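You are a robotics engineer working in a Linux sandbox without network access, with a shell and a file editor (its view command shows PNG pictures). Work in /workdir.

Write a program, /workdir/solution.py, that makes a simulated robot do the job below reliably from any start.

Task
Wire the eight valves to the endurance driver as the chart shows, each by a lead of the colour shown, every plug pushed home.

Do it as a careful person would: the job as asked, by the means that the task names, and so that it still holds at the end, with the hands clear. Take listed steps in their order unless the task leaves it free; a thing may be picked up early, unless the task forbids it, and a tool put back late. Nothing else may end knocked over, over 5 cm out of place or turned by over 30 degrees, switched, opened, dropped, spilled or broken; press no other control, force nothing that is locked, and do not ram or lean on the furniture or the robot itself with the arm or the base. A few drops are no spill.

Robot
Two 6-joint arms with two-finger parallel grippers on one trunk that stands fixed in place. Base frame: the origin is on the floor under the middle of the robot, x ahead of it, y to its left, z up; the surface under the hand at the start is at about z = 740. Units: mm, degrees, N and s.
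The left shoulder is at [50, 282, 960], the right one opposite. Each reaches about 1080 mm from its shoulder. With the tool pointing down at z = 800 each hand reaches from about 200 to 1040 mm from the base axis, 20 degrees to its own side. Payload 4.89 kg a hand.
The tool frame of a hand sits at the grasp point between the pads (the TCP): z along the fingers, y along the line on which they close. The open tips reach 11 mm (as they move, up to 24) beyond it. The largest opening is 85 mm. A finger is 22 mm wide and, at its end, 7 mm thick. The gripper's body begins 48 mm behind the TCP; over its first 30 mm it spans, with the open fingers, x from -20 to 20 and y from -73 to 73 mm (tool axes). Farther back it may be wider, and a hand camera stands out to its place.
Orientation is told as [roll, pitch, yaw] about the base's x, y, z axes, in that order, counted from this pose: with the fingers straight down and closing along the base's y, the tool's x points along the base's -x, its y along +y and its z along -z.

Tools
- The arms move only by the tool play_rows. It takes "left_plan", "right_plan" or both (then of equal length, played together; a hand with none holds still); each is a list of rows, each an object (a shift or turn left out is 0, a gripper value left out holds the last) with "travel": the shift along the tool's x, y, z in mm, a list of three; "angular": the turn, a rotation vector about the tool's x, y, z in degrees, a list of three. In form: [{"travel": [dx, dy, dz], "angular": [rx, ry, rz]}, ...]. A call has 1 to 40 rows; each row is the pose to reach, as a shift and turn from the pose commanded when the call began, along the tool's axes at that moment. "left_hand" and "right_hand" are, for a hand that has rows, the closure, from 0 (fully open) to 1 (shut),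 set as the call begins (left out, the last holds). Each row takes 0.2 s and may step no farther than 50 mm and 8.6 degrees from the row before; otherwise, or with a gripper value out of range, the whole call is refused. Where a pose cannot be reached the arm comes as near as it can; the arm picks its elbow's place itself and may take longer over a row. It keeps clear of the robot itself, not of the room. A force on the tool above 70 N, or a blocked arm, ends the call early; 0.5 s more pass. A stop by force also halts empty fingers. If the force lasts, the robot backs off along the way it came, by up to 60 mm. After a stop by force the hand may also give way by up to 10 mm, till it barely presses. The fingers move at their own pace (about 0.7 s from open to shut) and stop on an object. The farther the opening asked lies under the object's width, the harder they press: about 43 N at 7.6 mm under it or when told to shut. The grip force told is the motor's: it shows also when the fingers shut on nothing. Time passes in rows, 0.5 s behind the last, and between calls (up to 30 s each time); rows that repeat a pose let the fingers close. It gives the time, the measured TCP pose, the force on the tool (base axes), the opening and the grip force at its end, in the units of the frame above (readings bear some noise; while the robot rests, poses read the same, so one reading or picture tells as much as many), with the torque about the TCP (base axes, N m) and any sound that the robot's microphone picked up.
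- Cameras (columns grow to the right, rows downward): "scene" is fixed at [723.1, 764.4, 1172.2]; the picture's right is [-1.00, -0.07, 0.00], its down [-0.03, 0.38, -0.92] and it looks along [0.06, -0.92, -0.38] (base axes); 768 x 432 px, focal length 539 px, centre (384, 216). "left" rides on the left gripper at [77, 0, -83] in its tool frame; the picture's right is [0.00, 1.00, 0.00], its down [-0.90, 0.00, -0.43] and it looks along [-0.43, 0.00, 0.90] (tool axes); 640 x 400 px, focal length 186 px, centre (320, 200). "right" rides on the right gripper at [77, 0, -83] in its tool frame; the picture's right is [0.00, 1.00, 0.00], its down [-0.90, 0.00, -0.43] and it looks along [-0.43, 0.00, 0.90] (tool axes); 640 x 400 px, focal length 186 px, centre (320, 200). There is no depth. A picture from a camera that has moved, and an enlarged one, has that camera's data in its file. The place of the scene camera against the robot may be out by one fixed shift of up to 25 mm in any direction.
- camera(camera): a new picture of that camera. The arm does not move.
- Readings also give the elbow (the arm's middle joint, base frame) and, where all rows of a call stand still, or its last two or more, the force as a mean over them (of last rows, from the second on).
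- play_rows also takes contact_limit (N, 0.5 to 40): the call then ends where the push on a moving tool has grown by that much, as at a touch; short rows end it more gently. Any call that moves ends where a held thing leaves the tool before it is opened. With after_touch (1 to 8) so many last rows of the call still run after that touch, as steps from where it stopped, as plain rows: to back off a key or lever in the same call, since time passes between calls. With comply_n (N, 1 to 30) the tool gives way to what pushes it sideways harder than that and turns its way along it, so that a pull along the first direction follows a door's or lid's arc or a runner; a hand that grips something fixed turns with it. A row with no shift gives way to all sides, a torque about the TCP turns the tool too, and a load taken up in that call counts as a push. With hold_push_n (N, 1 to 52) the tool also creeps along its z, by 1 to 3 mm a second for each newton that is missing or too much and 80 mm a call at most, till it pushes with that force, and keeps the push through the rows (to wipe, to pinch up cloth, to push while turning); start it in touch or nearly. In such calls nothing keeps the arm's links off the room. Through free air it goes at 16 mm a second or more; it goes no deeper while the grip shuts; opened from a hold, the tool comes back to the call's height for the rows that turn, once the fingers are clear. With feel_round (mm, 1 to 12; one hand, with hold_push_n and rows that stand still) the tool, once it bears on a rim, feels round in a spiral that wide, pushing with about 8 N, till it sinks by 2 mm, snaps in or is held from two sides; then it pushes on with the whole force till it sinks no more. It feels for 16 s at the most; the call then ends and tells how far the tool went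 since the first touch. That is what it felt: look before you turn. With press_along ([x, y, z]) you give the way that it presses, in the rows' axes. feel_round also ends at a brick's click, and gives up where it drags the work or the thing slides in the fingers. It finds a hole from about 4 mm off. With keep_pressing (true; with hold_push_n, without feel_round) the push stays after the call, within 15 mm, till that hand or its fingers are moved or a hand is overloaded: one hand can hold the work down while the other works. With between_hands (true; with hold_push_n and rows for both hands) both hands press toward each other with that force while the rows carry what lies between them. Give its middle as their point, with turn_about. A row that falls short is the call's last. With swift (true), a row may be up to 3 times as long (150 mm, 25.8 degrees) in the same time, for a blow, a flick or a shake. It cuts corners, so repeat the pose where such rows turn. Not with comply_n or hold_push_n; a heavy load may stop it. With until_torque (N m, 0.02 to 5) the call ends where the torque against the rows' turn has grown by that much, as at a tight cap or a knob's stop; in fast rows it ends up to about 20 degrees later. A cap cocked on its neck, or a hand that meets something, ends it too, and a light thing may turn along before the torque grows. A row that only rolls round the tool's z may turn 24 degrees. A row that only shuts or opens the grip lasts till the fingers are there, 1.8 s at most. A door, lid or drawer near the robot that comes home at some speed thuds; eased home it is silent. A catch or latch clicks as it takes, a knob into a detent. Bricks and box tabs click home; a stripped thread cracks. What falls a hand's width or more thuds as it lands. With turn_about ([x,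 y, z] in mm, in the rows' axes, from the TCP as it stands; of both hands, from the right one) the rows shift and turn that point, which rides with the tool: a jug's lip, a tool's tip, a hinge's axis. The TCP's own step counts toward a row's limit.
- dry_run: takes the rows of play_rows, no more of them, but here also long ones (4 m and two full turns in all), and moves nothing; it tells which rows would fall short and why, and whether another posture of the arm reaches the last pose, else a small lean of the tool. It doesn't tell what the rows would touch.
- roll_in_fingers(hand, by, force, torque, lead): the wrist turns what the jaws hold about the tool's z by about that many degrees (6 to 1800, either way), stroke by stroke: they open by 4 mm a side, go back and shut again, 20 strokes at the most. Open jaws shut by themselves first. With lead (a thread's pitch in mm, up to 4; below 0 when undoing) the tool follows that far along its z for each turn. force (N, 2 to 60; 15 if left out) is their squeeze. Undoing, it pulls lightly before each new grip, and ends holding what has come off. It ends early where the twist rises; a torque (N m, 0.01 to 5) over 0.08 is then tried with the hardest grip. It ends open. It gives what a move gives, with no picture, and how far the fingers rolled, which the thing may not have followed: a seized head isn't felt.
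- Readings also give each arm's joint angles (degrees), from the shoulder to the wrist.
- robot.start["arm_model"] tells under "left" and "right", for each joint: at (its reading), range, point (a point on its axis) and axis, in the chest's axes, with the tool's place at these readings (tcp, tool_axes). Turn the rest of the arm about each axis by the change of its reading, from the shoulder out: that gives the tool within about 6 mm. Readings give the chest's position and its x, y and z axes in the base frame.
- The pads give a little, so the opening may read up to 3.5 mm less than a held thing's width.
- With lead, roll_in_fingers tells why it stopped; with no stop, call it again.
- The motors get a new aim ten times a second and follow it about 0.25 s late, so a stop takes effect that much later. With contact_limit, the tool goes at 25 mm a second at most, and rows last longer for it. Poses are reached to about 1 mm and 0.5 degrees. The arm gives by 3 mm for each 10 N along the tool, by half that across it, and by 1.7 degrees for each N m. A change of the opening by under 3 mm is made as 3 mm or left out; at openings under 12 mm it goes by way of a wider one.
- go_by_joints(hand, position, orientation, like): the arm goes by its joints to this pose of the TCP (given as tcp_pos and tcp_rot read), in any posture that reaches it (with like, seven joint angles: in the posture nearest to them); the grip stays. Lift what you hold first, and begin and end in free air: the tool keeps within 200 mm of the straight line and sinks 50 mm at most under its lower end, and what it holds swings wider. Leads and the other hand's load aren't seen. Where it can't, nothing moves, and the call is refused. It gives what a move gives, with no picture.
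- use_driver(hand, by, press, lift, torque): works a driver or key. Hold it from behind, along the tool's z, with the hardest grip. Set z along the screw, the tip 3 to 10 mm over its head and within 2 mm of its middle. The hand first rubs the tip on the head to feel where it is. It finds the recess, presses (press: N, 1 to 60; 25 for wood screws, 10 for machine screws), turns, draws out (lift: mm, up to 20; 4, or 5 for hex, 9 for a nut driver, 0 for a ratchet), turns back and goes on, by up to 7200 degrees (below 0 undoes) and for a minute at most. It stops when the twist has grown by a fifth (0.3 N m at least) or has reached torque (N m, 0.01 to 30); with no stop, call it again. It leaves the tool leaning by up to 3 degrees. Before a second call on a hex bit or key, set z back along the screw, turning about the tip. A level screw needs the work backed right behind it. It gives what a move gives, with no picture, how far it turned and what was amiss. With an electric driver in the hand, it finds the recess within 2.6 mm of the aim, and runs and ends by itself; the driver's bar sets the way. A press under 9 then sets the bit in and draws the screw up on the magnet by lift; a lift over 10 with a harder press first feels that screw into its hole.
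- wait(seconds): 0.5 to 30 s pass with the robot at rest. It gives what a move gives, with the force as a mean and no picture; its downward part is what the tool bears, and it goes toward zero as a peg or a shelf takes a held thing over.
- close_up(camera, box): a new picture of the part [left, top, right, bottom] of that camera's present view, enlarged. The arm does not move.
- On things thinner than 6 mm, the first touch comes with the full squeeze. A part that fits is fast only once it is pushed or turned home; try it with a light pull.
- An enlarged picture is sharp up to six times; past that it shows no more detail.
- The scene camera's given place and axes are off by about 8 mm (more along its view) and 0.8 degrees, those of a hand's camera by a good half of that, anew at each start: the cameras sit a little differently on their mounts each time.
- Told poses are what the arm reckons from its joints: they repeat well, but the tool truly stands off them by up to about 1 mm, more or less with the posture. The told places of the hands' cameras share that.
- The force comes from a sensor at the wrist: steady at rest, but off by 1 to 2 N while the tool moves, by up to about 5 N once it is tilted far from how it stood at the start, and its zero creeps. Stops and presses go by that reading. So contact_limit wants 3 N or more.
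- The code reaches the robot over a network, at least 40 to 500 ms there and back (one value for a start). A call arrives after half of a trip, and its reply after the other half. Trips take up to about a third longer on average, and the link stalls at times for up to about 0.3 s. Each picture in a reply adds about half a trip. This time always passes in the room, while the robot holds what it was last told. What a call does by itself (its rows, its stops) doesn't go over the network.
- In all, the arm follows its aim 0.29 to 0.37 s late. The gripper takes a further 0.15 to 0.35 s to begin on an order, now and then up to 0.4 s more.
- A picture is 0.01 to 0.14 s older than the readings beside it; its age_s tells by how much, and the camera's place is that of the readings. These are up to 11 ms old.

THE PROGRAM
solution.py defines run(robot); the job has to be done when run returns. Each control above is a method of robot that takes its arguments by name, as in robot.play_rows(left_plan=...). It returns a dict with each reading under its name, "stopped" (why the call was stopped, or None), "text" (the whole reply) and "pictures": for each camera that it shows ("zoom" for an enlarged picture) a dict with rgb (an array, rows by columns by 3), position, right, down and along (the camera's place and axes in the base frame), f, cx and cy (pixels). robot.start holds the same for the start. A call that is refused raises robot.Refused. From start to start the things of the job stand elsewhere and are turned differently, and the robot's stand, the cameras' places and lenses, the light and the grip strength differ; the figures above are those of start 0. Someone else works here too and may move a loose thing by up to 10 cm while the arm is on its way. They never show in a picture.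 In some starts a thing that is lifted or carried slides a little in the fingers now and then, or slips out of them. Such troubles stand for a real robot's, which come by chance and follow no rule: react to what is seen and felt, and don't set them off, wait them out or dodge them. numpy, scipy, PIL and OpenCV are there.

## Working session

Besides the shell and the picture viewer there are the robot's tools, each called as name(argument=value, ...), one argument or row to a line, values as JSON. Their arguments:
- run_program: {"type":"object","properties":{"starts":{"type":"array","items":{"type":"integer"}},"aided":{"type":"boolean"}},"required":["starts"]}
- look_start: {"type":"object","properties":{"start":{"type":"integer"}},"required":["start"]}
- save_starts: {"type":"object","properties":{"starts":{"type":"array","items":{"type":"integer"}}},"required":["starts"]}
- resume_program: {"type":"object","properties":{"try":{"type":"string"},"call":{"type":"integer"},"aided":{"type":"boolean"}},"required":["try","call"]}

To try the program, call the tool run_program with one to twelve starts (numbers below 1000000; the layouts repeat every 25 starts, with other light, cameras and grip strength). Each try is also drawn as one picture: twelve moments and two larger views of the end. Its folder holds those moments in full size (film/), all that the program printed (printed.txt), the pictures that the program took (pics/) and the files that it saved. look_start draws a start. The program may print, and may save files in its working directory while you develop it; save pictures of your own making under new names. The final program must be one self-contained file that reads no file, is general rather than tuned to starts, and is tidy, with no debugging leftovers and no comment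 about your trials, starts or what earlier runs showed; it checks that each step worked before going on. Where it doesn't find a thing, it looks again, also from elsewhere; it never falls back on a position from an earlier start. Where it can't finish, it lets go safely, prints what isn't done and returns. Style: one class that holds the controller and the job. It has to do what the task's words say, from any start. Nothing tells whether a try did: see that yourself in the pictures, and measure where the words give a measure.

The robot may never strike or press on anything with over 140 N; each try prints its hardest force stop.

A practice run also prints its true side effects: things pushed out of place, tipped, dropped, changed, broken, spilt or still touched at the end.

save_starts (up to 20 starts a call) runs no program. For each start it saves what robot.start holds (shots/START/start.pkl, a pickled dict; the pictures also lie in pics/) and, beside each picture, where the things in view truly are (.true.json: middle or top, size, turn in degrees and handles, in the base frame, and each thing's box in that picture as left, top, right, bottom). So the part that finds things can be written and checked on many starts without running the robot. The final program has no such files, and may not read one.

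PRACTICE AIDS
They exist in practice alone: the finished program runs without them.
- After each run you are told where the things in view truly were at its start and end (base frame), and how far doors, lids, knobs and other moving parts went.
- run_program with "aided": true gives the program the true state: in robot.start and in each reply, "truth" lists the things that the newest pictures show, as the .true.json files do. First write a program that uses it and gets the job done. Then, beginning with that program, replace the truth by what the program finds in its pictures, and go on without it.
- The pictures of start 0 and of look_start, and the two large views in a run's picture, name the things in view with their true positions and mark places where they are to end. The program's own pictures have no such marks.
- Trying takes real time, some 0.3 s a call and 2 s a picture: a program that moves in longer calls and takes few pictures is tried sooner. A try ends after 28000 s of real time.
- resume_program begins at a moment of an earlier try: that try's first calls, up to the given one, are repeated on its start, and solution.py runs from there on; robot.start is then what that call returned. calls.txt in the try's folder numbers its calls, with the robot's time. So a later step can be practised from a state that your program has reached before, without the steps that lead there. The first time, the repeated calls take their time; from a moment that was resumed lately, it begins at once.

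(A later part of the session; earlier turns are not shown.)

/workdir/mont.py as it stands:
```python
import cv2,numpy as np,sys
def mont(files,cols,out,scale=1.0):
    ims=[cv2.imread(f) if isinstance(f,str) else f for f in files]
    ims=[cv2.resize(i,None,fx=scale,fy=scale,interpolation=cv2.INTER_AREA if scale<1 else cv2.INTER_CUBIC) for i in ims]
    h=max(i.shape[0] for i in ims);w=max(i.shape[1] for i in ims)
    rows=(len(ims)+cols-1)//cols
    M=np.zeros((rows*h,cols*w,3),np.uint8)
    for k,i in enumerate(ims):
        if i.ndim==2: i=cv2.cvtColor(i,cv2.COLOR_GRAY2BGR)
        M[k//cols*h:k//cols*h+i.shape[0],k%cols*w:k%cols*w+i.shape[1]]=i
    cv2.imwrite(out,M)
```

View /workdir/v/a.png

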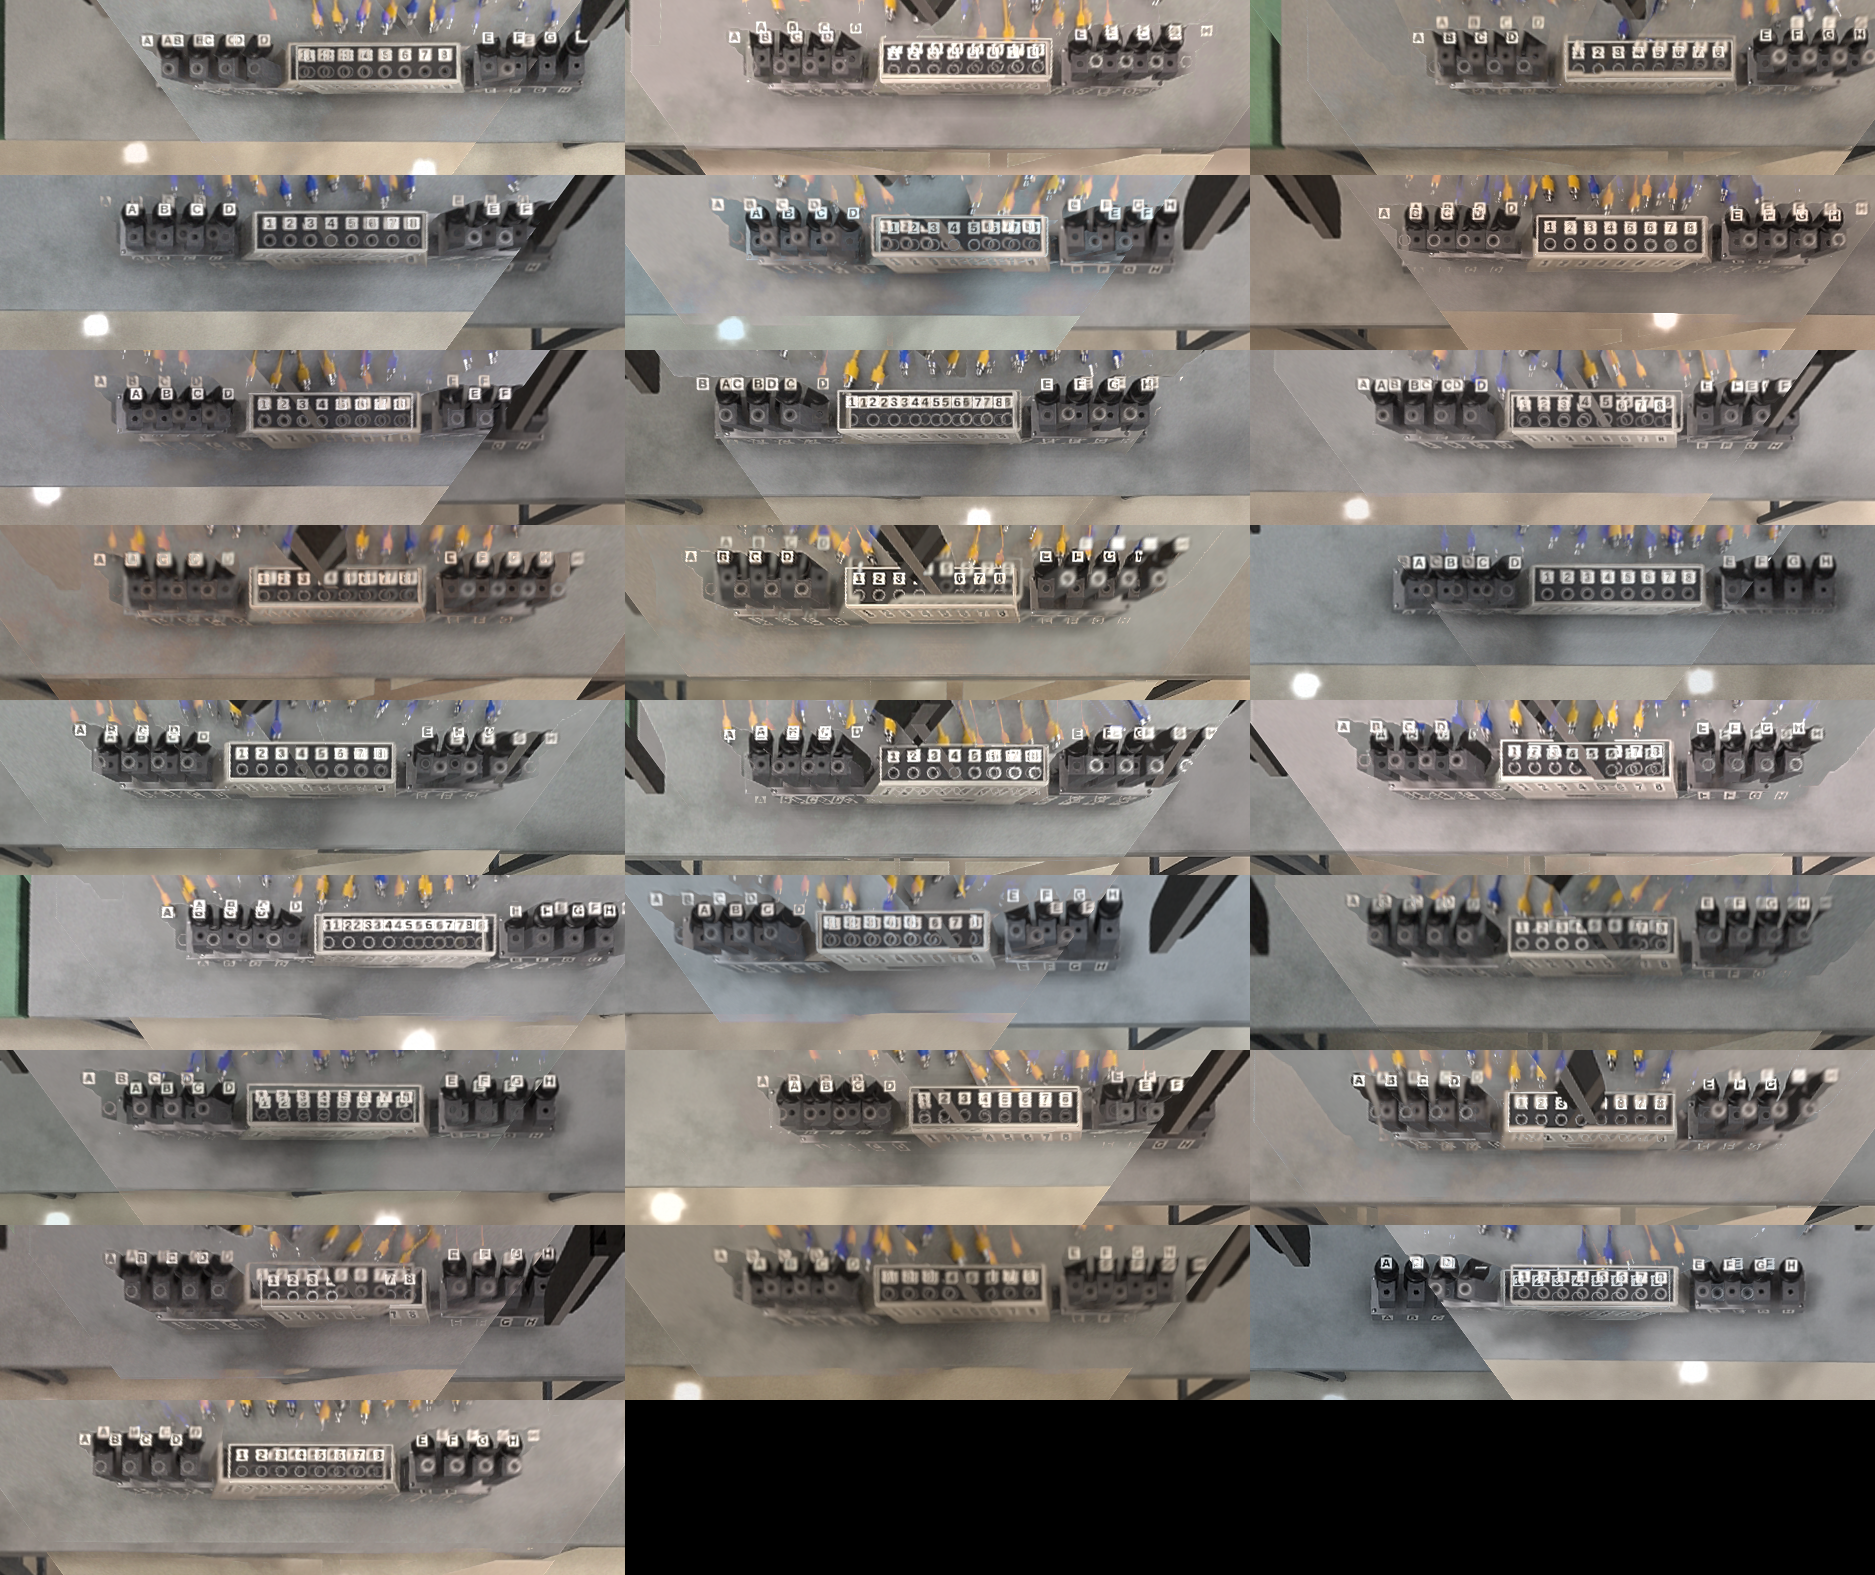

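```bash
cd /workdir; cat > c_head.py <<'E'
"""Wires eight valves to the endurance driver as the chart shows.

Each lead is lifted by one end until it hangs free. The two hands then take its
plugs out of the air, tips down, and push them into the charted sockets.
Lengths are in mm, angles in degrees, forces in N.
"""
import cv2
import numpy as np
from scipy.ndimage import map_coordinates
from scipy.optimize import least_squares, linear_sum_assignment
from scipy.spatial.transform import Rotation

HANDS = ("left", "right")
SIDE = {"left": 1.0, "right": -1.0}
OTHER = {"left": "right", "right": "left"}
COLOURS = ("yellow", "blue")
X, Y, Z = np.eye(3)
TOOL_DOWN = np.diag([-1.0, 1.0, -1.0])
TABLE_HEIGHT = 740.0
FULL_OPENING = 85.0
FINGER_END = 24.0

# The row of sockets from left to right: place along the row and height over the table.
ROW_PLACES = np.array([324, 278, 232, 186, 112, 80, 48, 16,
                       -16, -48, -80, -112, -186, -232, -278, -324.0])
ROW_HEIGHTS = np.array([65.5] * 4 + [52.5] * 8 + [65.5] * 4)
DRIVER = tuple(range(4, 12))
VALVES = (0, 1, 2, 3, 12, 13, 14, 15)

# A plug along its axis, counted from the middle of its coloured body toward the cord.
PIN_END, COLLAR_END, BODY_FRONT, BODY_REAR, SLEEVE_END = -29.7, -19.5, -10.5, 10.5, 20.5
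PIN_RADIUS, BODY_RADIUS = 4.2, 7.5


class Trouble(Exception):
    """A step did not work."""


class Wiring:
    """The controller and the job."""

    def __init__(self, robot):
        self.robot = robot
        self.state = robot.start
        self.aim = {hand: self.pose(hand) for hand in HANDS}
        self.mount = {hand: self.told_mount(hand) for hand in HANDS}
        self.mount_error = {hand: np.zeros(6) for hand in HANDS}
        self.table = TABLE_HEIGHT
        self.rig = None
        self.sockets = {}
        self.held = {}
        self.plugged = {}
        self.links = []

E
cat > c_geom.py <<'E'
    # Geometry

    @staticmethod
    def unit(vector):
        vector = np.asarray(vector, float)
        return vector / np.maximum(np.linalg.norm(vector, axis=-1, keepdims=True), 1e-9)

    @staticmethod
    def turn(rotation_vector):
        return Rotation.from_rotvec(rotation_vector, degrees=True).as_matrix()

    @staticmethod
    def turn_of(matrix):
        return Rotation.from_matrix(matrix).as_rotvec(degrees=True)

    def angle(self, first, second):
        return np.degrees(np.arccos(np.clip(self.unit(first) @ self.unit(second), -1, 1)))

    def attitude(self, heading, pitch):
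        """Tool axes with the fingers pitched from straight down toward the heading."""
        return self.turn(Z * heading) @ self.turn(-Y * pitch) @ TOOL_DOWN

    def on_rig(self, back, left, height):
        """A point behind and left of the middle of the socket row, over the table."""
        middle, heading = self.rig
        return np.array([*middle, self.table]) + self.turn(Z * heading) @ [back, left, height]

    def to_rig(self, points):
        middle, heading = self.rig
        return (np.asarray(points) - [*middle, self.table]) @ self.turn(Z * heading)

    def reachable(self, hand, place, axes):
        """Whether the arm takes this pose, elbow bent and last joint within its range."""
        model = self.robot.start["arm_model"][hand]
        base, shoulder, _, elbow, knuckle, wrist, _ = np.array(model["point"])
        across = np.array(model["axis"][1])
        offset = (base - wrist) @ across
        span = sum(np.linalg.norm(np.cross(link, across))
                   for link in (elbow - shoulder, knuckle - elbow))
        reach = (place - axes[:, 2] * np.linalg.norm(wrist - model["tcp"])
                 - base - self.robot.start["chest position"])
        swing = np.arctan2(reach[1], reach[0]) + np.arcsin(offset / np.hypot(*reach[:2]))
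        across = np.array([-np.sin(swing), np.cos(swing), 0])
        link = np.cross(axes[:, 2], across)
        if np.linalg.norm(link) < 0.3:
            return False
        link = self.unit(link)
        reach = reach - link * np.linalg.norm(np.cross(wrist - knuckle, model["axis"][1]))
        return (np.linalg.norm(np.cross(reach, across)) < span - 15
                and self.angle(link, -axes[:, 0]) < 168)

    # Motion

    def pose(self, hand):
        turn = Rotation.from_euler("xyz", self.state[hand + "_tcp_rot"], degrees=True)
        return np.array(self.state[hand + "_tcp_pos"], float), turn.as_matrix() @ TOOL_DOWN

    def force(self, hand):
        return np.array(self.state[hand + "_force"], float)

    def opening(self, hand):
        return self.state[hand + "_width"]

    def play(self, poses, openings=None, **options):
        """Plays one row for each pose, given in the base frame."""
        for hand, track in poses.items():
            place, axes = self.aim[hand]
            options[hand + "_plan"] = [{"travel": ((point - place) @ axes).tolist(),
                                        "angular": self.turn_of(axes.T @ frame).tolist()}
                                       for point, frame in track]
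        for hand, opening in (openings or {}).items():
            options[hand + "_hand"] = 1 - opening / FULL_OPENING
        self.state = self.robot.play_rows(**options)
        stopped = bool(self.state["stopped"])
        for hand, track in poses.items():
            self.aim[hand] = self.pose(hand) if stopped or "hold_push_n" in options else track[-1]
        return not stopped

    def glide(self, paths, speed=200.0, ramp=0.4, rest=0, openings=None, **options):
        """Moves the hands through their waypoints together, starting and ending gently."""
        legs = max(len(path) for path in paths.values())
        stops = {hand: [self.aim[hand], *path, *path[-1:] * (legs - len(path))]
                 for hand, path in paths.items()}
        spans = [max(max(np.linalg.norm(way[leg + 1][0] - way[leg][0]) / speed,
                         np.linalg.norm(self.turn_of(way[leg][1].T @ way[leg + 1][1])) / 42, 1e-3)
                     for way in stops.values()) for leg in range(legs)]
        pace = np.convolve(np.ones(int(np.ceil(sum(spans) / 0.2))),
                           np.ones(max(1, round(ramp / 0.2))))
        shares = np.interp(np.cumsum(pace) / pace.sum() * sum(spans),
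                           np.cumsum([0, *spans]), np.arange(legs + 1))
        tracks = {hand: [] for hand in paths}
        for share in [*shares, *[legs] * rest]:
            leg = min(int(share), legs - 1)
            for hand, way in stops.items():
                (start, first), (end, last) = way[leg], way[leg + 1]
                part = share - leg
                tracks[hand].append((start + part * (end - start),
                                     first @ self.turn(part * self.turn_of(first.T @ last))))
        for row in range(0, len(shares) + rest, 40):
            if not self.play({hand: track[row:row + 40] for hand, track in tracks.items()},
                             openings, **options):
                return False
        return True

    def travel(self, paths, **options):
        """Moves through free air and makes sure that the hands arrive."""
        for _ in range(3):
            if not self.glide(paths, **options):
                raise Trouble("the arm was stopped on its way: " + str(self.state["stopped"]))
            paths = {hand: path[-1:] for hand, path in paths.items() if not self.arrived(hand)}
            if not paths:
                return
            options["openings"] = None
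            self.aim.update({hand: self.pose(hand) for hand in paths})
        raise Trouble("the arm does not reach its goal")

    def arrived(self, hand):
        (place, axes), (goal, frame) = self.pose(hand), self.aim[hand]
        return (np.linalg.norm(place - goal) < 3.5
                and np.linalg.norm(self.turn_of(axes.T @ frame)) < 2)

    def grip(self, hand, opening):
        self.play({hand: [self.aim[hand]]}, {hand: opening})

E
cat > c_cam.py <<'E'
    # Cameras

    def told_mount(self, hand):
        picture = self.robot.start["pictures"][hand]
        place, axes = self.pose(hand)
        frame = np.stack([picture[key] for key in ("right", "down", "along")], 1)
        return (picture["position"] - place) @ axes, axes.T @ frame

    def remounted(self, view, error):
        """The view with the camera shifted and turned on its mount."""
        return dict(view, place=view["place"] + view["axes"] @ error[:3],
                    axes=view["axes"] @ self.turn(error[3:]))

    def view_of(self, hand, picture):
        view = {"rgb": picture["rgb"].astype(np.float32), "f": picture["f"],
                "centre": np.array([picture["cx"], picture["cy"]]) - 0.5,
                "place": np.array(picture["position"], float),
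                "axes": np.stack([picture[key] for key in ("right", "down", "along")], 1)}
        return self.remounted(view, self.mount_error[hand])

    def view_in_tool(self, hand):
        """The hand's camera in the frame of its tool."""
        view = self.view_of(hand, self.robot.start["pictures"][hand])
        view["place"], view["axes"] = self.mount[hand]
        return self.remounted(view, self.mount_error[hand])

    def look(self, hand):
        return self.view_of(hand, self.robot.camera(camera=hand)["pictures"][hand])

    def look_at(self, hand, point, radius):
        """An enlarged picture of a ball about the point."""
        place, axes = self.pose(hand)
        camera = self.view_in_tool(hand)
        local = (point - place) @ axes
        depth = max((local - camera["place"]) @ camera["axes"][:, 2], 30)
        return self.enlarge(hand, self.project(camera, local), camera["f"] * radius / depth)

    def enlarge(self, hand, pixel, half_height):
        size = np.array(self.robot.start["pictures"][hand]["rgb"].shape[1::-1])
        half = size / 2 * np.clip(2 * half_height / size[1], 1 / 6, 0.98)
        middle = np.clip(pixel, half, size - half)
        box = np.round([*(middle - half), *(middle + half)]).astype(int).tolist()
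        return self.view_of(hand, self.robot.close_up(camera=hand, box=box)["pictures"]["zoom"])

    @staticmethod
    def project(view, points):
        local = (np.asarray(points) - view["place"]) @ view["axes"]
        return view["centre"] + view["f"] * local[..., :2] / np.maximum(local[..., 2:], 1.0)

    @staticmethod
    def in_picture(view, pixels):
        return np.all((pixels >= 1) & (pixels <= np.array(view["rgb"].shape[1::-1]) - 2), axis=-1)

    @staticmethod
    def sample(image, pixels):
        return map_coordinates(image, [pixels[..., 1], pixels[..., 0]], order=1, mode="nearest")

    def flatten(self, view, image, middle, first, second):
        """The image on a plane through the middle; first and second are its rows and columns."""
        pixels = self.project(view, middle + first[:, None] + second[None]).astype(np.float32)
        return cv2.remap(image, pixels[..., 0], pixels[..., 1], cv2.INTER_CUBIC)

    @staticmethod
    def grey(view):
        if "grey" not in view:
            view["grey"] = view["rgb"].mean(2)
        return view["grey"]

    @staticmethod
    def tint(view, colour):
        """How strongly each pixel has the colour: 0 for grey, about 0.7 for a lead."""
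        if colour not in view:
            red, green, blue = cv2.split(cv2.GaussianBlur(view["rgb"], (0, 0), 0.6))
            if colour == "yellow":
                view[colour] = (np.minimum(red, 1.35 * green) - blue) / (red + 12)
            else:
                view[colour] = (blue - np.maximum(red, 0.6 * green)) / (blue + 12)
        return view[colour]

    def coloured(self, view, colour):
        """Near 1 where a pixel has the colour of a lead, 0 elsewhere."""
        return np.clip((self.tint(view, colour) - 0.25) / 0.22, 0, 1)

E
cat > c_rig.py <<'E'
    # The sockets

    def spot_driver(self, view):
        """The middle and heading of the driver's socket row, with the quality of the match."""
        step = 2.0
        back, left = np.meshgrid(np.arange(-18, 52, step), np.arange(-140, 141, step),
                                 indexing="ij")
        across = np.abs(left[..., None] - ROW_PLACES[list(DRIVER)]).min(-1)
        model = np.full(back.shape, 0.15, np.float32)
        model[(np.abs(back - 27) < 9.5) & (across < 9.5)] = 0.85
        model[np.abs(np.hypot(back, across) - 8) < 1.5] = 0.5
        model[(back < -14) | (back > 46) | (np.abs(left) > 135)] = 0.8
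        model = cv2.GaussianBlur(model, (0, 0), 0.8)
        middle = np.array([*view["place"][:2], self.table + ROW_HEIGHTS[DRIVER[0]]])
        depths, widths = np.arange(-200, 400, step), np.arange(-550, 550, step)
        best = (-1.0, None, None)
        for heading in np.arange(-20.0, 20.1, 1.0):
            ahead, aside, _ = self.turn(Z * heading).T
            plan = self.flatten(view, self.grey(view), middle,
                                depths[:, None] * ahead, widths[:, None] * aside)
            _, quality, _, (column, row) = cv2.minMaxLoc(
                cv2.matchTemplate(plan + self.dither(plan.shape), model, cv2.TM_CCOEFF_NORMED))
            if quality > best[0]:
                place = middle + (depths[row] + 18) * ahead + (widths[column] + 140) * aside
                best = (quality, place[:2], heading)
        return best

    @staticmethod
    def dither(shape):
        return (np.indices(shape).sum(0) % 2).astype(np.float32) * 4

    def ring_middle(self, view, guess, reach):
        """The middle of the concentric rings of a socket near the guess, or None."""
        step, radius = 0.25, 10.5
        grid = np.arange(-radius - reach, radius + reach + step / 2, step)
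        corners = guess + (radius + 2) * np.array([X + Y, X - Y, Y - X, -X - Y])
        if not self.in_picture(view, self.project(view, corners)).all():
            return None
        patch = self.flatten(view, self.grey(view), guess, grid[:, None] * X, grid[:, None] * Y)
        patch = np.log(np.maximum(patch, 0) + 20)
        slope = cv2.Sobel(patch, cv2.CV_32F, 0, 1) + 1j * cv2.Sobel(patch, cv2.CV_32F, 1, 0)
        strength = np.abs(slope) + 1e-6
        near = np.arange(-radius, radius + step / 2, step)
        spoke = near[:, None] + 1j * near[None] + 1e-6
        weight = ((np.abs(spoke) > 3) & (np.abs(spoke) < radius)) / np.abs(spoke)

        def spread(field, kernel):
            return cv2.matchTemplate(field.astype(np.float32), kernel.astype(np.float32),
                                     cv2.TM_CCORR)

        field, kernel = slope ** 2 / strength, weight * (spoke / np.abs(spoke)) ** 2
        radial = spread(field.real, kernel.real) + spread(field.imag, kernel.imag)
        row, column = np.unravel_index(radial.argmax(), radial.shape)
        if (min(row, column) < 1 or max(row, column) > len(radial) - 2
                or radial[row, column] < 0.7 * spread(strength, weight)[row, column]):
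            return None
        shift = np.array([row + self.crest(radial[row - 1:row + 2, column]),
                          column + self.crest(radial[row, column - 1:column + 2])])
        return guess + [*(shift * step - reach), 0]

    @staticmethod
    def crest(three):
        """Where a parabola through three values peaks, from the middle one."""
        bend = np.minimum(three[0] - 2 * three[1] + three[2], -1e-9)
        return np.clip(0.5 * (three[0] - three[2]) / bend, -1, 1)

    def socket_row(self, values):
        """The sockets for a row's x, y, z and heading, and a shift of each valve bank."""
        points = np.stack([np.zeros(16), ROW_PLACES, ROW_HEIGHTS], 1)
        points[:4] += values[4:7]
        points[12:] += values[7:10]
        return values[:3] + points @ self.turn(Z * values[3]).T

    def calibrate(self, hand, views):
        """Fits the camera's seat on its mount and the sockets to the uncorrected views."""
        middle, heading = self.rig
        start = np.array([*middle, self.table, heading] + [0.0] * 12)
        leeway = np.array([20, 20, 10, 3] + [1] * 6 + [5] * 3 + [0.7] * 3)
        values, sights = start, []

        def misfit(trial):
            sockets = self.socket_row(trial)
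            moved = [self.remounted(view, trial[10:]) for view in views]
            errors = [self.project(moved[number], sockets[socket]) - pixel
                      for number, socket, pixel in sights]
            return np.concatenate([*errors, 0.2 * (trial - start) / leeway])

        for reach in (13, 8, 3):
            sights = []
            for number, view in enumerate(views):
                moved = self.remounted(view, values[10:])
                for socket, guess in enumerate(self.socket_row(values)):
                    found = self.ring_middle(moved, guess, reach)
                    if found is not None:
                        sights.append((number, socket, self.project(moved, found)))
            if len(sights) < 8:
                return False
            fit = least_squares(misfit, values, loss="cauchy", f_scale=max(0.3, reach / 6))
            values = fit.x
        good = np.linalg.norm(fit.fun[:2 * len(sights)].reshape(-1, 2), axis=1) < 0.8
        counts = np.bincount([sight[0] for sight, ok in zip(sights, good) if ok])
        self.report(f"{hand}: {good.sum()}/{len(good)} {counts} {values.round(2)}")
        if good.sum() < 24 or (counts >= 3).sum() < 4:
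            return False
        self.mount_error[hand], self.sockets[hand] = values[10:], self.socket_row(values)
        return True

E
cat > c_plug.py <<'E'
    # The plugs

    def plug_scores(self, view, colour, middles, axes):
        """How much the picture looks like a plug at each pose; 1 is a perfect match."""
        sight = view["place"] - middles
        facing = self.unit(sight - axes * np.sum(sight * axes, -1, keepdims=True))
        aside = np.cross(axes, facing)
        mask = self.coloured(view, colour)

        def mean(marks, radius):
            along, across = np.array(marks, float).T
            height = np.sqrt(np.maximum(radius ** 2 - across ** 2, 0))
            pixels = self.project(view, middles[:, None] + along[:, None] * axes[:, None]
                                  + across[:, None] * aside[:, None]
                                  + height[:, None] * facing[:, None])
            return (self.sample(mask, pixels) * self.in_picture(view, pixels)).mean(1)

        body = mean([(s, t) for s in (-8.5, 0, 8) for t in (-5.5, 0, 5.5)], BODY_RADIUS)
        sleeve = mean([(16, 0), (20, 0), (24, 0)], 2)
        collar = mean([(s, t) for s in (-13, -17) for t in (-4, 0, 4)], BODY_RADIUS)
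        flanks = mean([(s, t) for s in (-7, 0, 7) for t in (-10, 10)]
                      + [(17, -6.5), (17, 6.5)], 0)
        return 0.75 * body + 0.25 * sleeve - 0.6 * collar - 0.45 * flanks

    def best_poses(self, view, colour, middles, axes, least=0.5, apart=11.0):
        """The distinct plugs among all pairs of the given places and directions, best first."""
        thick = cv2.blur(self.coloured(view, colour), (3, 3))
        pixels = self.project(view, middles)
        middles = middles[(self.sample(thick, pixels) > 0.6) & self.in_picture(view, pixels)]
        if not len(middles):
            return []
        scores = np.array([self.plug_scores(view, colour, middles, np.tile(axis, (len(middles), 1)))
                           for axis in axes])
        choice, scores = scores.argmax(0), scores.max(0)
        rays = self.unit(middles - view["place"])
        found = []
        while scores.max() > least:
            best = scores.argmax()
            found.append({"middle": middles[best], "axis": axes[choice[best]],
                          "colour": colour, "score": scores[best]})
            scores[np.linalg.norm(np.cross(rays, middles[best] - view["place"]), axis=1)
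                   < apart] = 0
        return found

    def outline(self, eye, middle, axis, gripped):
        """Points of the plug's edges seen from the eye: along, radius, bearing, kind, outward.

        Kind 1 marks an edge of the coloured part. Outward is 0 on a side, and on a rim
        the way along the axis in which the colour ends.
        """
        ahead = (eye - middle) @ axis
        distance = np.linalg.norm(np.cross(eye - middle, axis))
        marks = []

        def sides(places, radii, kind):
            for place, radius in zip(places, np.broadcast_to(radii, len(places))):
                bearing = np.arccos(radius / distance)
                marks.extend((place, radius, way * bearing, kind, 0) for way in (-1, 1))

        def rim(place, radius, bearings, kind, outward, far=False):
            marks.extend((place, radius, np.radians(bearing + 180 * far), kind, outward)
                         for bearing in bearings)

        widest = 55 if gripped else 75
        sides(np.linspace(PIN_END + 1.5, COLLAR_END - 3, 7), PIN_RADIUS, 0)
        sides(np.linspace(COLLAR_END + 1, BODY_FRONT - (4 if gripped else 1), 6), BODY_RADIUS, 0)
        sides(np.linspace(BODY_REAR + 4, SLEEVE_END - 1, 4), np.linspace(3.7, 3.0, 4), 1)
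        if not gripped:
            sides(np.linspace(BODY_FRONT + 1, BODY_REAR - 2, 12), BODY_RADIUS, 1)
        rim(PIN_END, PIN_RADIUS - 0.7, np.linspace(-45, 45, 8), 0, -1, ahead < PIN_END)
        rim(COLLAR_END, BODY_RADIUS - 0.4, (-65, -58, -51, -44, 44, 51, 58, 65), 0, -1,
            ahead < COLLAR_END)
        rim(BODY_FRONT, BODY_RADIUS, np.linspace(-widest, widest, 21), 1, -1)
        outer = np.linspace(43, widest - 5 * (not gripped), 4)
        rim(BODY_REAR, BODY_RADIUS - 0.5, [*-outer, *outer], 1, 1, ahead > BODY_REAR)
        return np.array(marks)

    def outline_points(self, eye, middle, axis, marks, shift=0.0):
        facing = self.unit(eye - middle - axis * ((eye - middle) @ axis))
        along, radius, bearing, _, outward = marks.T[:, :, None]
        radius = radius + shift * (outward == 0)
        return (middle + (along + shift * outward) * axis
                + radius * (np.cos(bearing) * facing + np.sin(bearing) * np.cross(axis, facing)))

    def fit_plug(self, view, plug, prior, gripped=False, reaches=(3.0, 2.0, 1.2, 0.7, 0.5)):
        """Refines a plug's pose on its edges. prior(middle, axis) adds weighted misfits."""
        eye, middle, axis = view["place"], plug["middle"], plug["axis"]
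        light = np.log(cv2.GaussianBlur(self.grey(view), (0, 0), 0.7) + 25)
        tint = self.tint(view, plug["colour"])
        for reach in reaches:
            scale = view["f"] / ((middle - eye) @ view["axes"][:, 2])
            marks = self.outline(eye, middle, axis, gripped)
            pixels = self.project(view, self.outline_points(eye, middle, axis, marks))
            normals = self.unit(
                self.project(view, self.outline_points(eye, middle, axis, marks, 0.5)) - pixels)
            steps = np.arange(-np.ceil(reach * scale) - 2, np.ceil(reach * scale) + 2.1, 0.5)
            lines = pixels[:, None] + steps[:, None] * normals[:, None]
            painted = marks[:, 3] > 0
            tints, lights = self.sample(tint, lines), self.sample(light, lines)
            edge = np.where(painted[:, None], (tints[:, :-4] - tints[:, 4:]) / 0.15,
                            np.abs(lights[:, :-4] - lights[:, 4:]) / 0.15)
            steps = steps[2:-2]
            peak = 1 + (edge * np.exp(-0.7 * (steps / steps[-1]) ** 2))[:, 1:-1].argmax(1)
            three = np.take_along_axis(edge, peak[:, None] + [-1, 0, 1], 1).T
            offset = steps[peak] + 0.5 * self.crest(three)
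            weight = np.clip(three[1] * 1.5 - 0.3, 0, 1) * self.in_picture(view, pixels)
            weight *= np.where(painted, 1.0, 0.7 if reach < 1.5 else 0.25)
            edges = pixels + offset[:, None] * normals
            first = self.unit(np.cross(axis, eye - middle))
            second = np.cross(axis, first)

            def moved(change):
                return middle + change[:3], self.unit(
                    axis + (change[3] * first + change[4] * second) / 20)

            def misfit(change):
                pose = moved(change)
                gaps = np.sum((self.project(view, self.outline_points(eye, *pose, marks)) - edges)
                              * normals, 1) / scale
                soft = max(reach / 4, 0.5 / scale)
                gaps = np.sign(gaps) * soft * np.sqrt(np.log1p((gaps / soft) ** 2))
                return np.concatenate([weight * gaps / 0.3, prior(*pose)])

            middle, axis = moved(least_squares(misfit, np.zeros(5), max_nfev=15).x)
        agree = (np.abs(offset) < max(0.35 * scale, 1.0)) & (weight > 0.2)
        return dict(plug, middle=middle, axis=axis, fit=agree.mean())

    def lying_plugs(self, view, corner, size, step=2.5):
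        """The plugs that lie on the table within a rectangle."""
        grid = np.mgrid[0:size[0]:step, 0:size[1]:step].reshape(2, -1).T + corner
        middles = np.column_stack([grid, np.full(len(grid), self.table + 7)])
        headings = np.radians(np.arange(0, 360, 10))
        axes = np.stack([np.cos(headings), np.sin(headings), 0 * headings], 1)
        return [plug for colour in COLOURS
                for plug in self.best_poses(view, colour, middles, axes, 0.62)]

    def fit_lying(self, view, plug):
        return self.fit_plug(view, plug, lambda middle, axis: [(middle[2] - self.table - 7.3) / 1.0,
                                                               axis[2] / 0.08])

    def hanging_plug(self, view, colour, guess, spread):
        """The plug that hangs tip down within the spread of the guess, or None."""
        ray = self.unit(guess - view["place"])
        aside = self.unit(np.cross(Z, ray))
        frame = np.array([ray, aside, np.cross(ray, aside)])
        step = max(1.5, spread / 30)
        grid = np.mgrid[-spread:spread + 1:max(8, spread / 4), -spread:spread:step,
                        -spread:spread:step].reshape(3, -1).T
        axes = self.unit([Z + lean * aside for lean in np.linspace(-0.6, 0.6, 9)])

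        def prior(middle, axis):
            return [*(middle - guess) / spread, *axis[:2] / 0.3]

        fits = [self.fit_plug(view, plug, prior)
                for plug in self.best_poses(view, colour, guess + grid @ frame, axes)[:3]]
        fits = [plug for plug in fits if plug["fit"] > 0.45]
        return max(fits, key=lambda plug: plug["fit"], default=None)

    def gripped_plug(self, view, guess):
        """The pose of the plug between the pads; the view is in the frame of the tool."""
        middle, axis = guess["middle"] * [1, 0, 1], self.unit(guess["axis"] * [1, 0, 1])
        sight = self.unit(middle - view["place"])
        shifts = np.arange(-14, 14.1, 1.0)[:, None] * self.unit(np.cross(sight, Y))
        found = self.best_poses(view, guess["colour"], middle + shifts, axis[None], 0.35)
        if not found:
            return None

        def prior(middle, axis):
            return [middle[1] / 0.7, axis[1] / 0.05]

        starts = [dict(found[0], axis=self.turn(Y * lean) @ axis,
                       middle=found[0]["middle"] + depth * sight)
                  for lean, depth in ((0, 0), (-12, 0), (12, 0), (0, -7), (0, 7))]
        fits = [self.fit_plug(view, start, prior, gripped=True) for start in starts]
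        best = max(fits, key=lambda plug: plug["fit"])
        return best if best["fit"] > 0.45 else None

    def report(self, text):
        print(text)
E
cat > off.py <<'E'
import pickle,glob,types,numpy as np,cv2,time,sys
from mont import mont
np.set_printoptions(precision=2,suppress=True,linewidth=200)
def core(parts=None):
    import os
    src=''.join(open(f'/workdir/c_{p}.py').read() for p in (parts or open('/workdir/parts').read().split()))
    m={}; exec(compile(src,'core','exec'),m); return m
def load(f): return pickle.load(open(f,'rb'))
def pic(f): return list(load(f)['pictures'].values())[-1]
def make(m,start):
    r=types.SimpleNamespace(start=load(f'/workdir/shots/{start%25}/start.pkl')); return m['Wiring'](r)
def draw(W,view,plugs,gripped=False,im=None,k=1):
    if im is None:
        im=np.ascontiguousarray(view['rgb'][:,:,::-1].astype(np.uint8)); im=cv2.resize(im,None,fx=k,fy=k,interpolation=cv2.INTER_CUBIC)
    for p in plugs:
        if p is None: continue
        mk=W.outline(view['place'],p['middle'],p['axis'],gripped)
        for (u,v),kk in zip((W.project(view,W.outline_points(view['place'],p['middle'],p['axis'],mk))+0.5)*k-0.5,mk[:,3]):
            cv2.circle(im,(int(u*16),int(v*16)),14,(0,0,255) if kk else (0,255,0),-1,cv2.LINE_AA,4)
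    return im
E
echo head geom cam rig plug > parts
cat > t6.py <<'E'
from off import *
m=core()
ims=[]
for s in (0,4,7,10):
    W=make(m,s); d=f'runs/006_start{s}/'
    for h in ('left','right'):
        t=time.time()
        print('start view',W.spot_driver(W.view_of(h,W.robot.start['pictures'][h])))
        vs=[W.view_of(h,pic(d+f'{h}{k}.pkl')) for k in range(5)]
        q,mid,hd=W.spot_driver(vs[1]); W.rig=(mid,hd); print(q,mid,hd,time.time()-t)
        print(W.calibrate(h,vs),time.time()-t)
    h='left'
    for z in ('0z0','0z1'):
        v=W.view_of(h,pic(d+f'{h}{z}.pkl')); t=time.time()
        pl=W.lying_plugs(v,[770,-100],[250,700]); t1=time.time()-t
        pl=[W.fit_lying(v,p) for p in pl]
        for p in pl: print('   ',p['colour'],p['middle']-3*p['axis'],'%.1f %.1f s%.2f f%.2f'%(np.degrees(np.arctan2(p['axis'][1],p['axis'][0])),np.degrees(p['axis'][2]),p['score'],p['fit']))
        ims.append(draw(W,v,pl))
    print(t1,time.time()-t)
mont(ims,3,'v/a.png')
E
python3 t6.py
```

```text
start view (0.6703365445137024, array([705.9, -47.1]), np.float64(0.0))
0.43615567684173584 [708.51  48.81] -2.0 1.3146533966064453
left: 20/21 [0 7 4 4 5] [708.86  55.17 739.69   0.09   0.11  -4.08  -0.11   0.    -0.    -0.     2.34   1.92   0.32  -0.13   0.58  -0.12]
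False 1.8581902980804443
start view (0.4932783544063568, array([705.86, -52.58]), np.float64(1.0))
0.32460618019104004 [770.9  -5. ] 0.0 1.100569486618042
False 1.274672031402588
    yellow [821.92  96.67 748.04] 10.5 0.3 s1.00 f0.62
    yellow [826.79  58.6  747.75] 8.7 0.7 s1.00 f0.64
    yellow [837.87 103.25 747.57] -140.2 -5.2 s0.72 f0.15
    yellow [844.69  65.37 747.36] -143.1 -1.3 s0.69 f0.11
0.008159875869750977 0.009046316146850586
start view (0.6707563996315002, array([708.4,   8.9]), np.float64(0.0))
0.5518167018890381 [708.1  40.2] 0.0 1.0710337162017822
left: 20/20 [0 7 3 3 7] [708.84  41.69 740.68  -0.09   0.    -0.    -0.    -0.     0.    -0.    -0.43   0.62   2.41  -0.02  -0.17   0.03]
False 1.5255048274993896
start view (0.5339975953102112, array([711.2,  19.3]), np.float64(0.0))
0.4803275167942047 [706.4  18.7] 0.0 1.062748670578003
right: 42/42 [ 0 12 10 10 10] [709.89  10.07 740.06  -0.04  -0.    -0.    -0.    -0.01  -0.11   0.51  -3.95   3.     5.41   0.32  -0.19   0.05]
True 1.6487882137298584
    yellow [811.16 206.45 747.77] 10.9 0.1 s1.00 f0.73
    yellow [820.   158.89 747.9 ] 10.0 0.9 s1.00 f0.63
    yellow [839.27 166.77 747.37] -143.8 -0.1 s0.69 f0.11
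    yellow [828.57 212.66 747.26] -146.4 1.6 s0.69 f0.12
    blue [864.78  76.75 747.11] 14.2 2.2 s1.00 f0.86
    blue [875.79  30.08 747.14] 14.4 1.4 s0.83 f0.83
    blue [882.1   86.08 747.4 ] -134.4 -3.7 s0.70 f0.12
    yellow [856.47 301.93 747.6 ] -12.1 2.3 s1.00 f0.63
    yellow [866.69 348.91 747.54] -12.4 1.9 s1.00 f0.67
    yellow [884.2  347.61 747.24] -170.4 -0.2 s0.69 f0.15
    yellow [875.4  300.7  747.32] -170.6 1.2 s0.69 f0.12
0.03188443183898926 0.23556232452392578
start view (0.6820805072784424, array([709. ,  55.4]), np.float64(0.0))
0.6026987433433533 [707.4  54.4] 0.0 1.0744071006774902
left: 42/42 [ 0 12  9  9 12] [711.31  59.19 740.76   0.21   0.16  -0.03  -0.08  -0.    -0.    -0.    -2.11   1.43   5.27  -0.11   0.32  -0.07]
True 1.6503140926361084
start view (0.5916424989700317, array([708.5,  69. ]), np.float64(0.0))
0.3559180796146393 [704.9  37.2] 0.0 1.0886125564575195
right: 37/38 [ 0 10  8  8 11] [709.94  27.87 739.46  -0.08  -0.    -0.    -0.     0.08  31.81   0.46   2.58   0.59  13.41  -0.04  -0.5    0.07]
True 1.6427512168884277
    yellow [806.64 176.2  747.18] -13.5 4.6 s1.00 f0.59
    yellow [817.58 223.1  747.41] -15.0 3.1 s1.00 f0.52
    yellow [867.41  26.28 747.3 ] -23.8 0.9 s1.00 f0.70
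    yellow [824.27 175.07 747.28] -172.4 2.3 s0.69 f0.14
    yellow [831.69 221.33 747.3 ] -175.1 0.7 s0.69 f0.13
    yellow [883.05  16.29 747.42] 133.0 -0.6 s0.69 f0.16
    blue [840.44  79.88 747.43] 0.7 -0.2 s1.00 f0.80
    blue [839.02 127.83 747.51] 0.7 -0.9 s1.00 f0.79
    blue [856.03  83.36 747.34] -152.8 -0.9 s0.69 f0.12
    blue [856.89 124.83 747.24] 158.0 0.4 s0.67 f0.13
    blue [867.63 297.93 747.74] 24.0 -1.8 s1.00 f0.76
    blue [868.97 334.98 747.78] -8.0 -2.1 s1.00 f0.67
    blue [886.78 335.42 747.26] -166.9 0.3 s0.67 f0.14
    blue [883.39 308.68 747.22] -132.9 2.0 s0.66 f0.17
0.050579071044921875 0.25730133056640625
start view (0.4689190089702606, array([721.7,  52.7]), np.float64(0.0))
0.6741508841514587 [715.1  55.6] 0.0 0.9617953300476074
left: 42/42 [ 0 12  9  9 12] [712.36  60.35 740.23   0.14   0.05  -0.08   0.36   0.    -0.    -0.     0.87  -1.83   4.01   0.59   0.    -0.23]
True 1.4378283023834229
start view (0.4949236512184143, array([708.5,  63.1]), np.float64(0.0))
0.38443973660469055 [707.4  64.2] 0.0 1.0982856750488281
right: 19/19 [0 5 5 3 6] [710.85  59.85 740.58  -0.18  -0.    -0.     0.     0.18  -0.07  -0.1   -1.91   0.46   2.25  -0.21  -0.03   0.31]
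False 1.599257230758667
    yellow [825.84 198.88 747.79] 26.3 0.1 s1.00 f0.66
    yellow [826.96 242.13 747.28] -14.2 -1.2 s1.00 f0.49
    yellow [841.3  209.82 747.7 ] -129.5 -2.9 s0.69 f0.17
    yellow [846.18 240.33 747.35] -171.3 0.0 s0.69 f0.14
    yellow [817.22 196.45 747.39] 6.0 -0.2 s0.67 f0.13
    blue [830.15  91.24 747.69] -2.6 -1.0 s1.00 f0.86
    blue [831.42 139.   747.71] -2.8 -1.7 s1.00 f0.81
    blue [855.86 277.02 747.82] -35.2 1.0 s0.99 f0.75
    blue [848.87  86.53 747.16] 154.3 0.6 s0.68 f0.13
    blue [872.35 269.47 747.22] 167.4 0.7 s0.64 f0.14
    blue [850.89 142.37 747.29] -156.9 1.0 s0.63 f0.12
    yellow [884.27 422.28 747.73] -92.7 -8.5 s0.66 f0.17
    blue [855.93 277.02 747.77] -35.0 1.3 s0.99 f0.75
    blue [874.96 314.89 747.48] -34.9 1.0 s0.83 f0.73
    blue [871.36 270.2  747.29] 167.6 0.5 s0.64 f0.11
0.056424856185913086 0.26793479919433594
```

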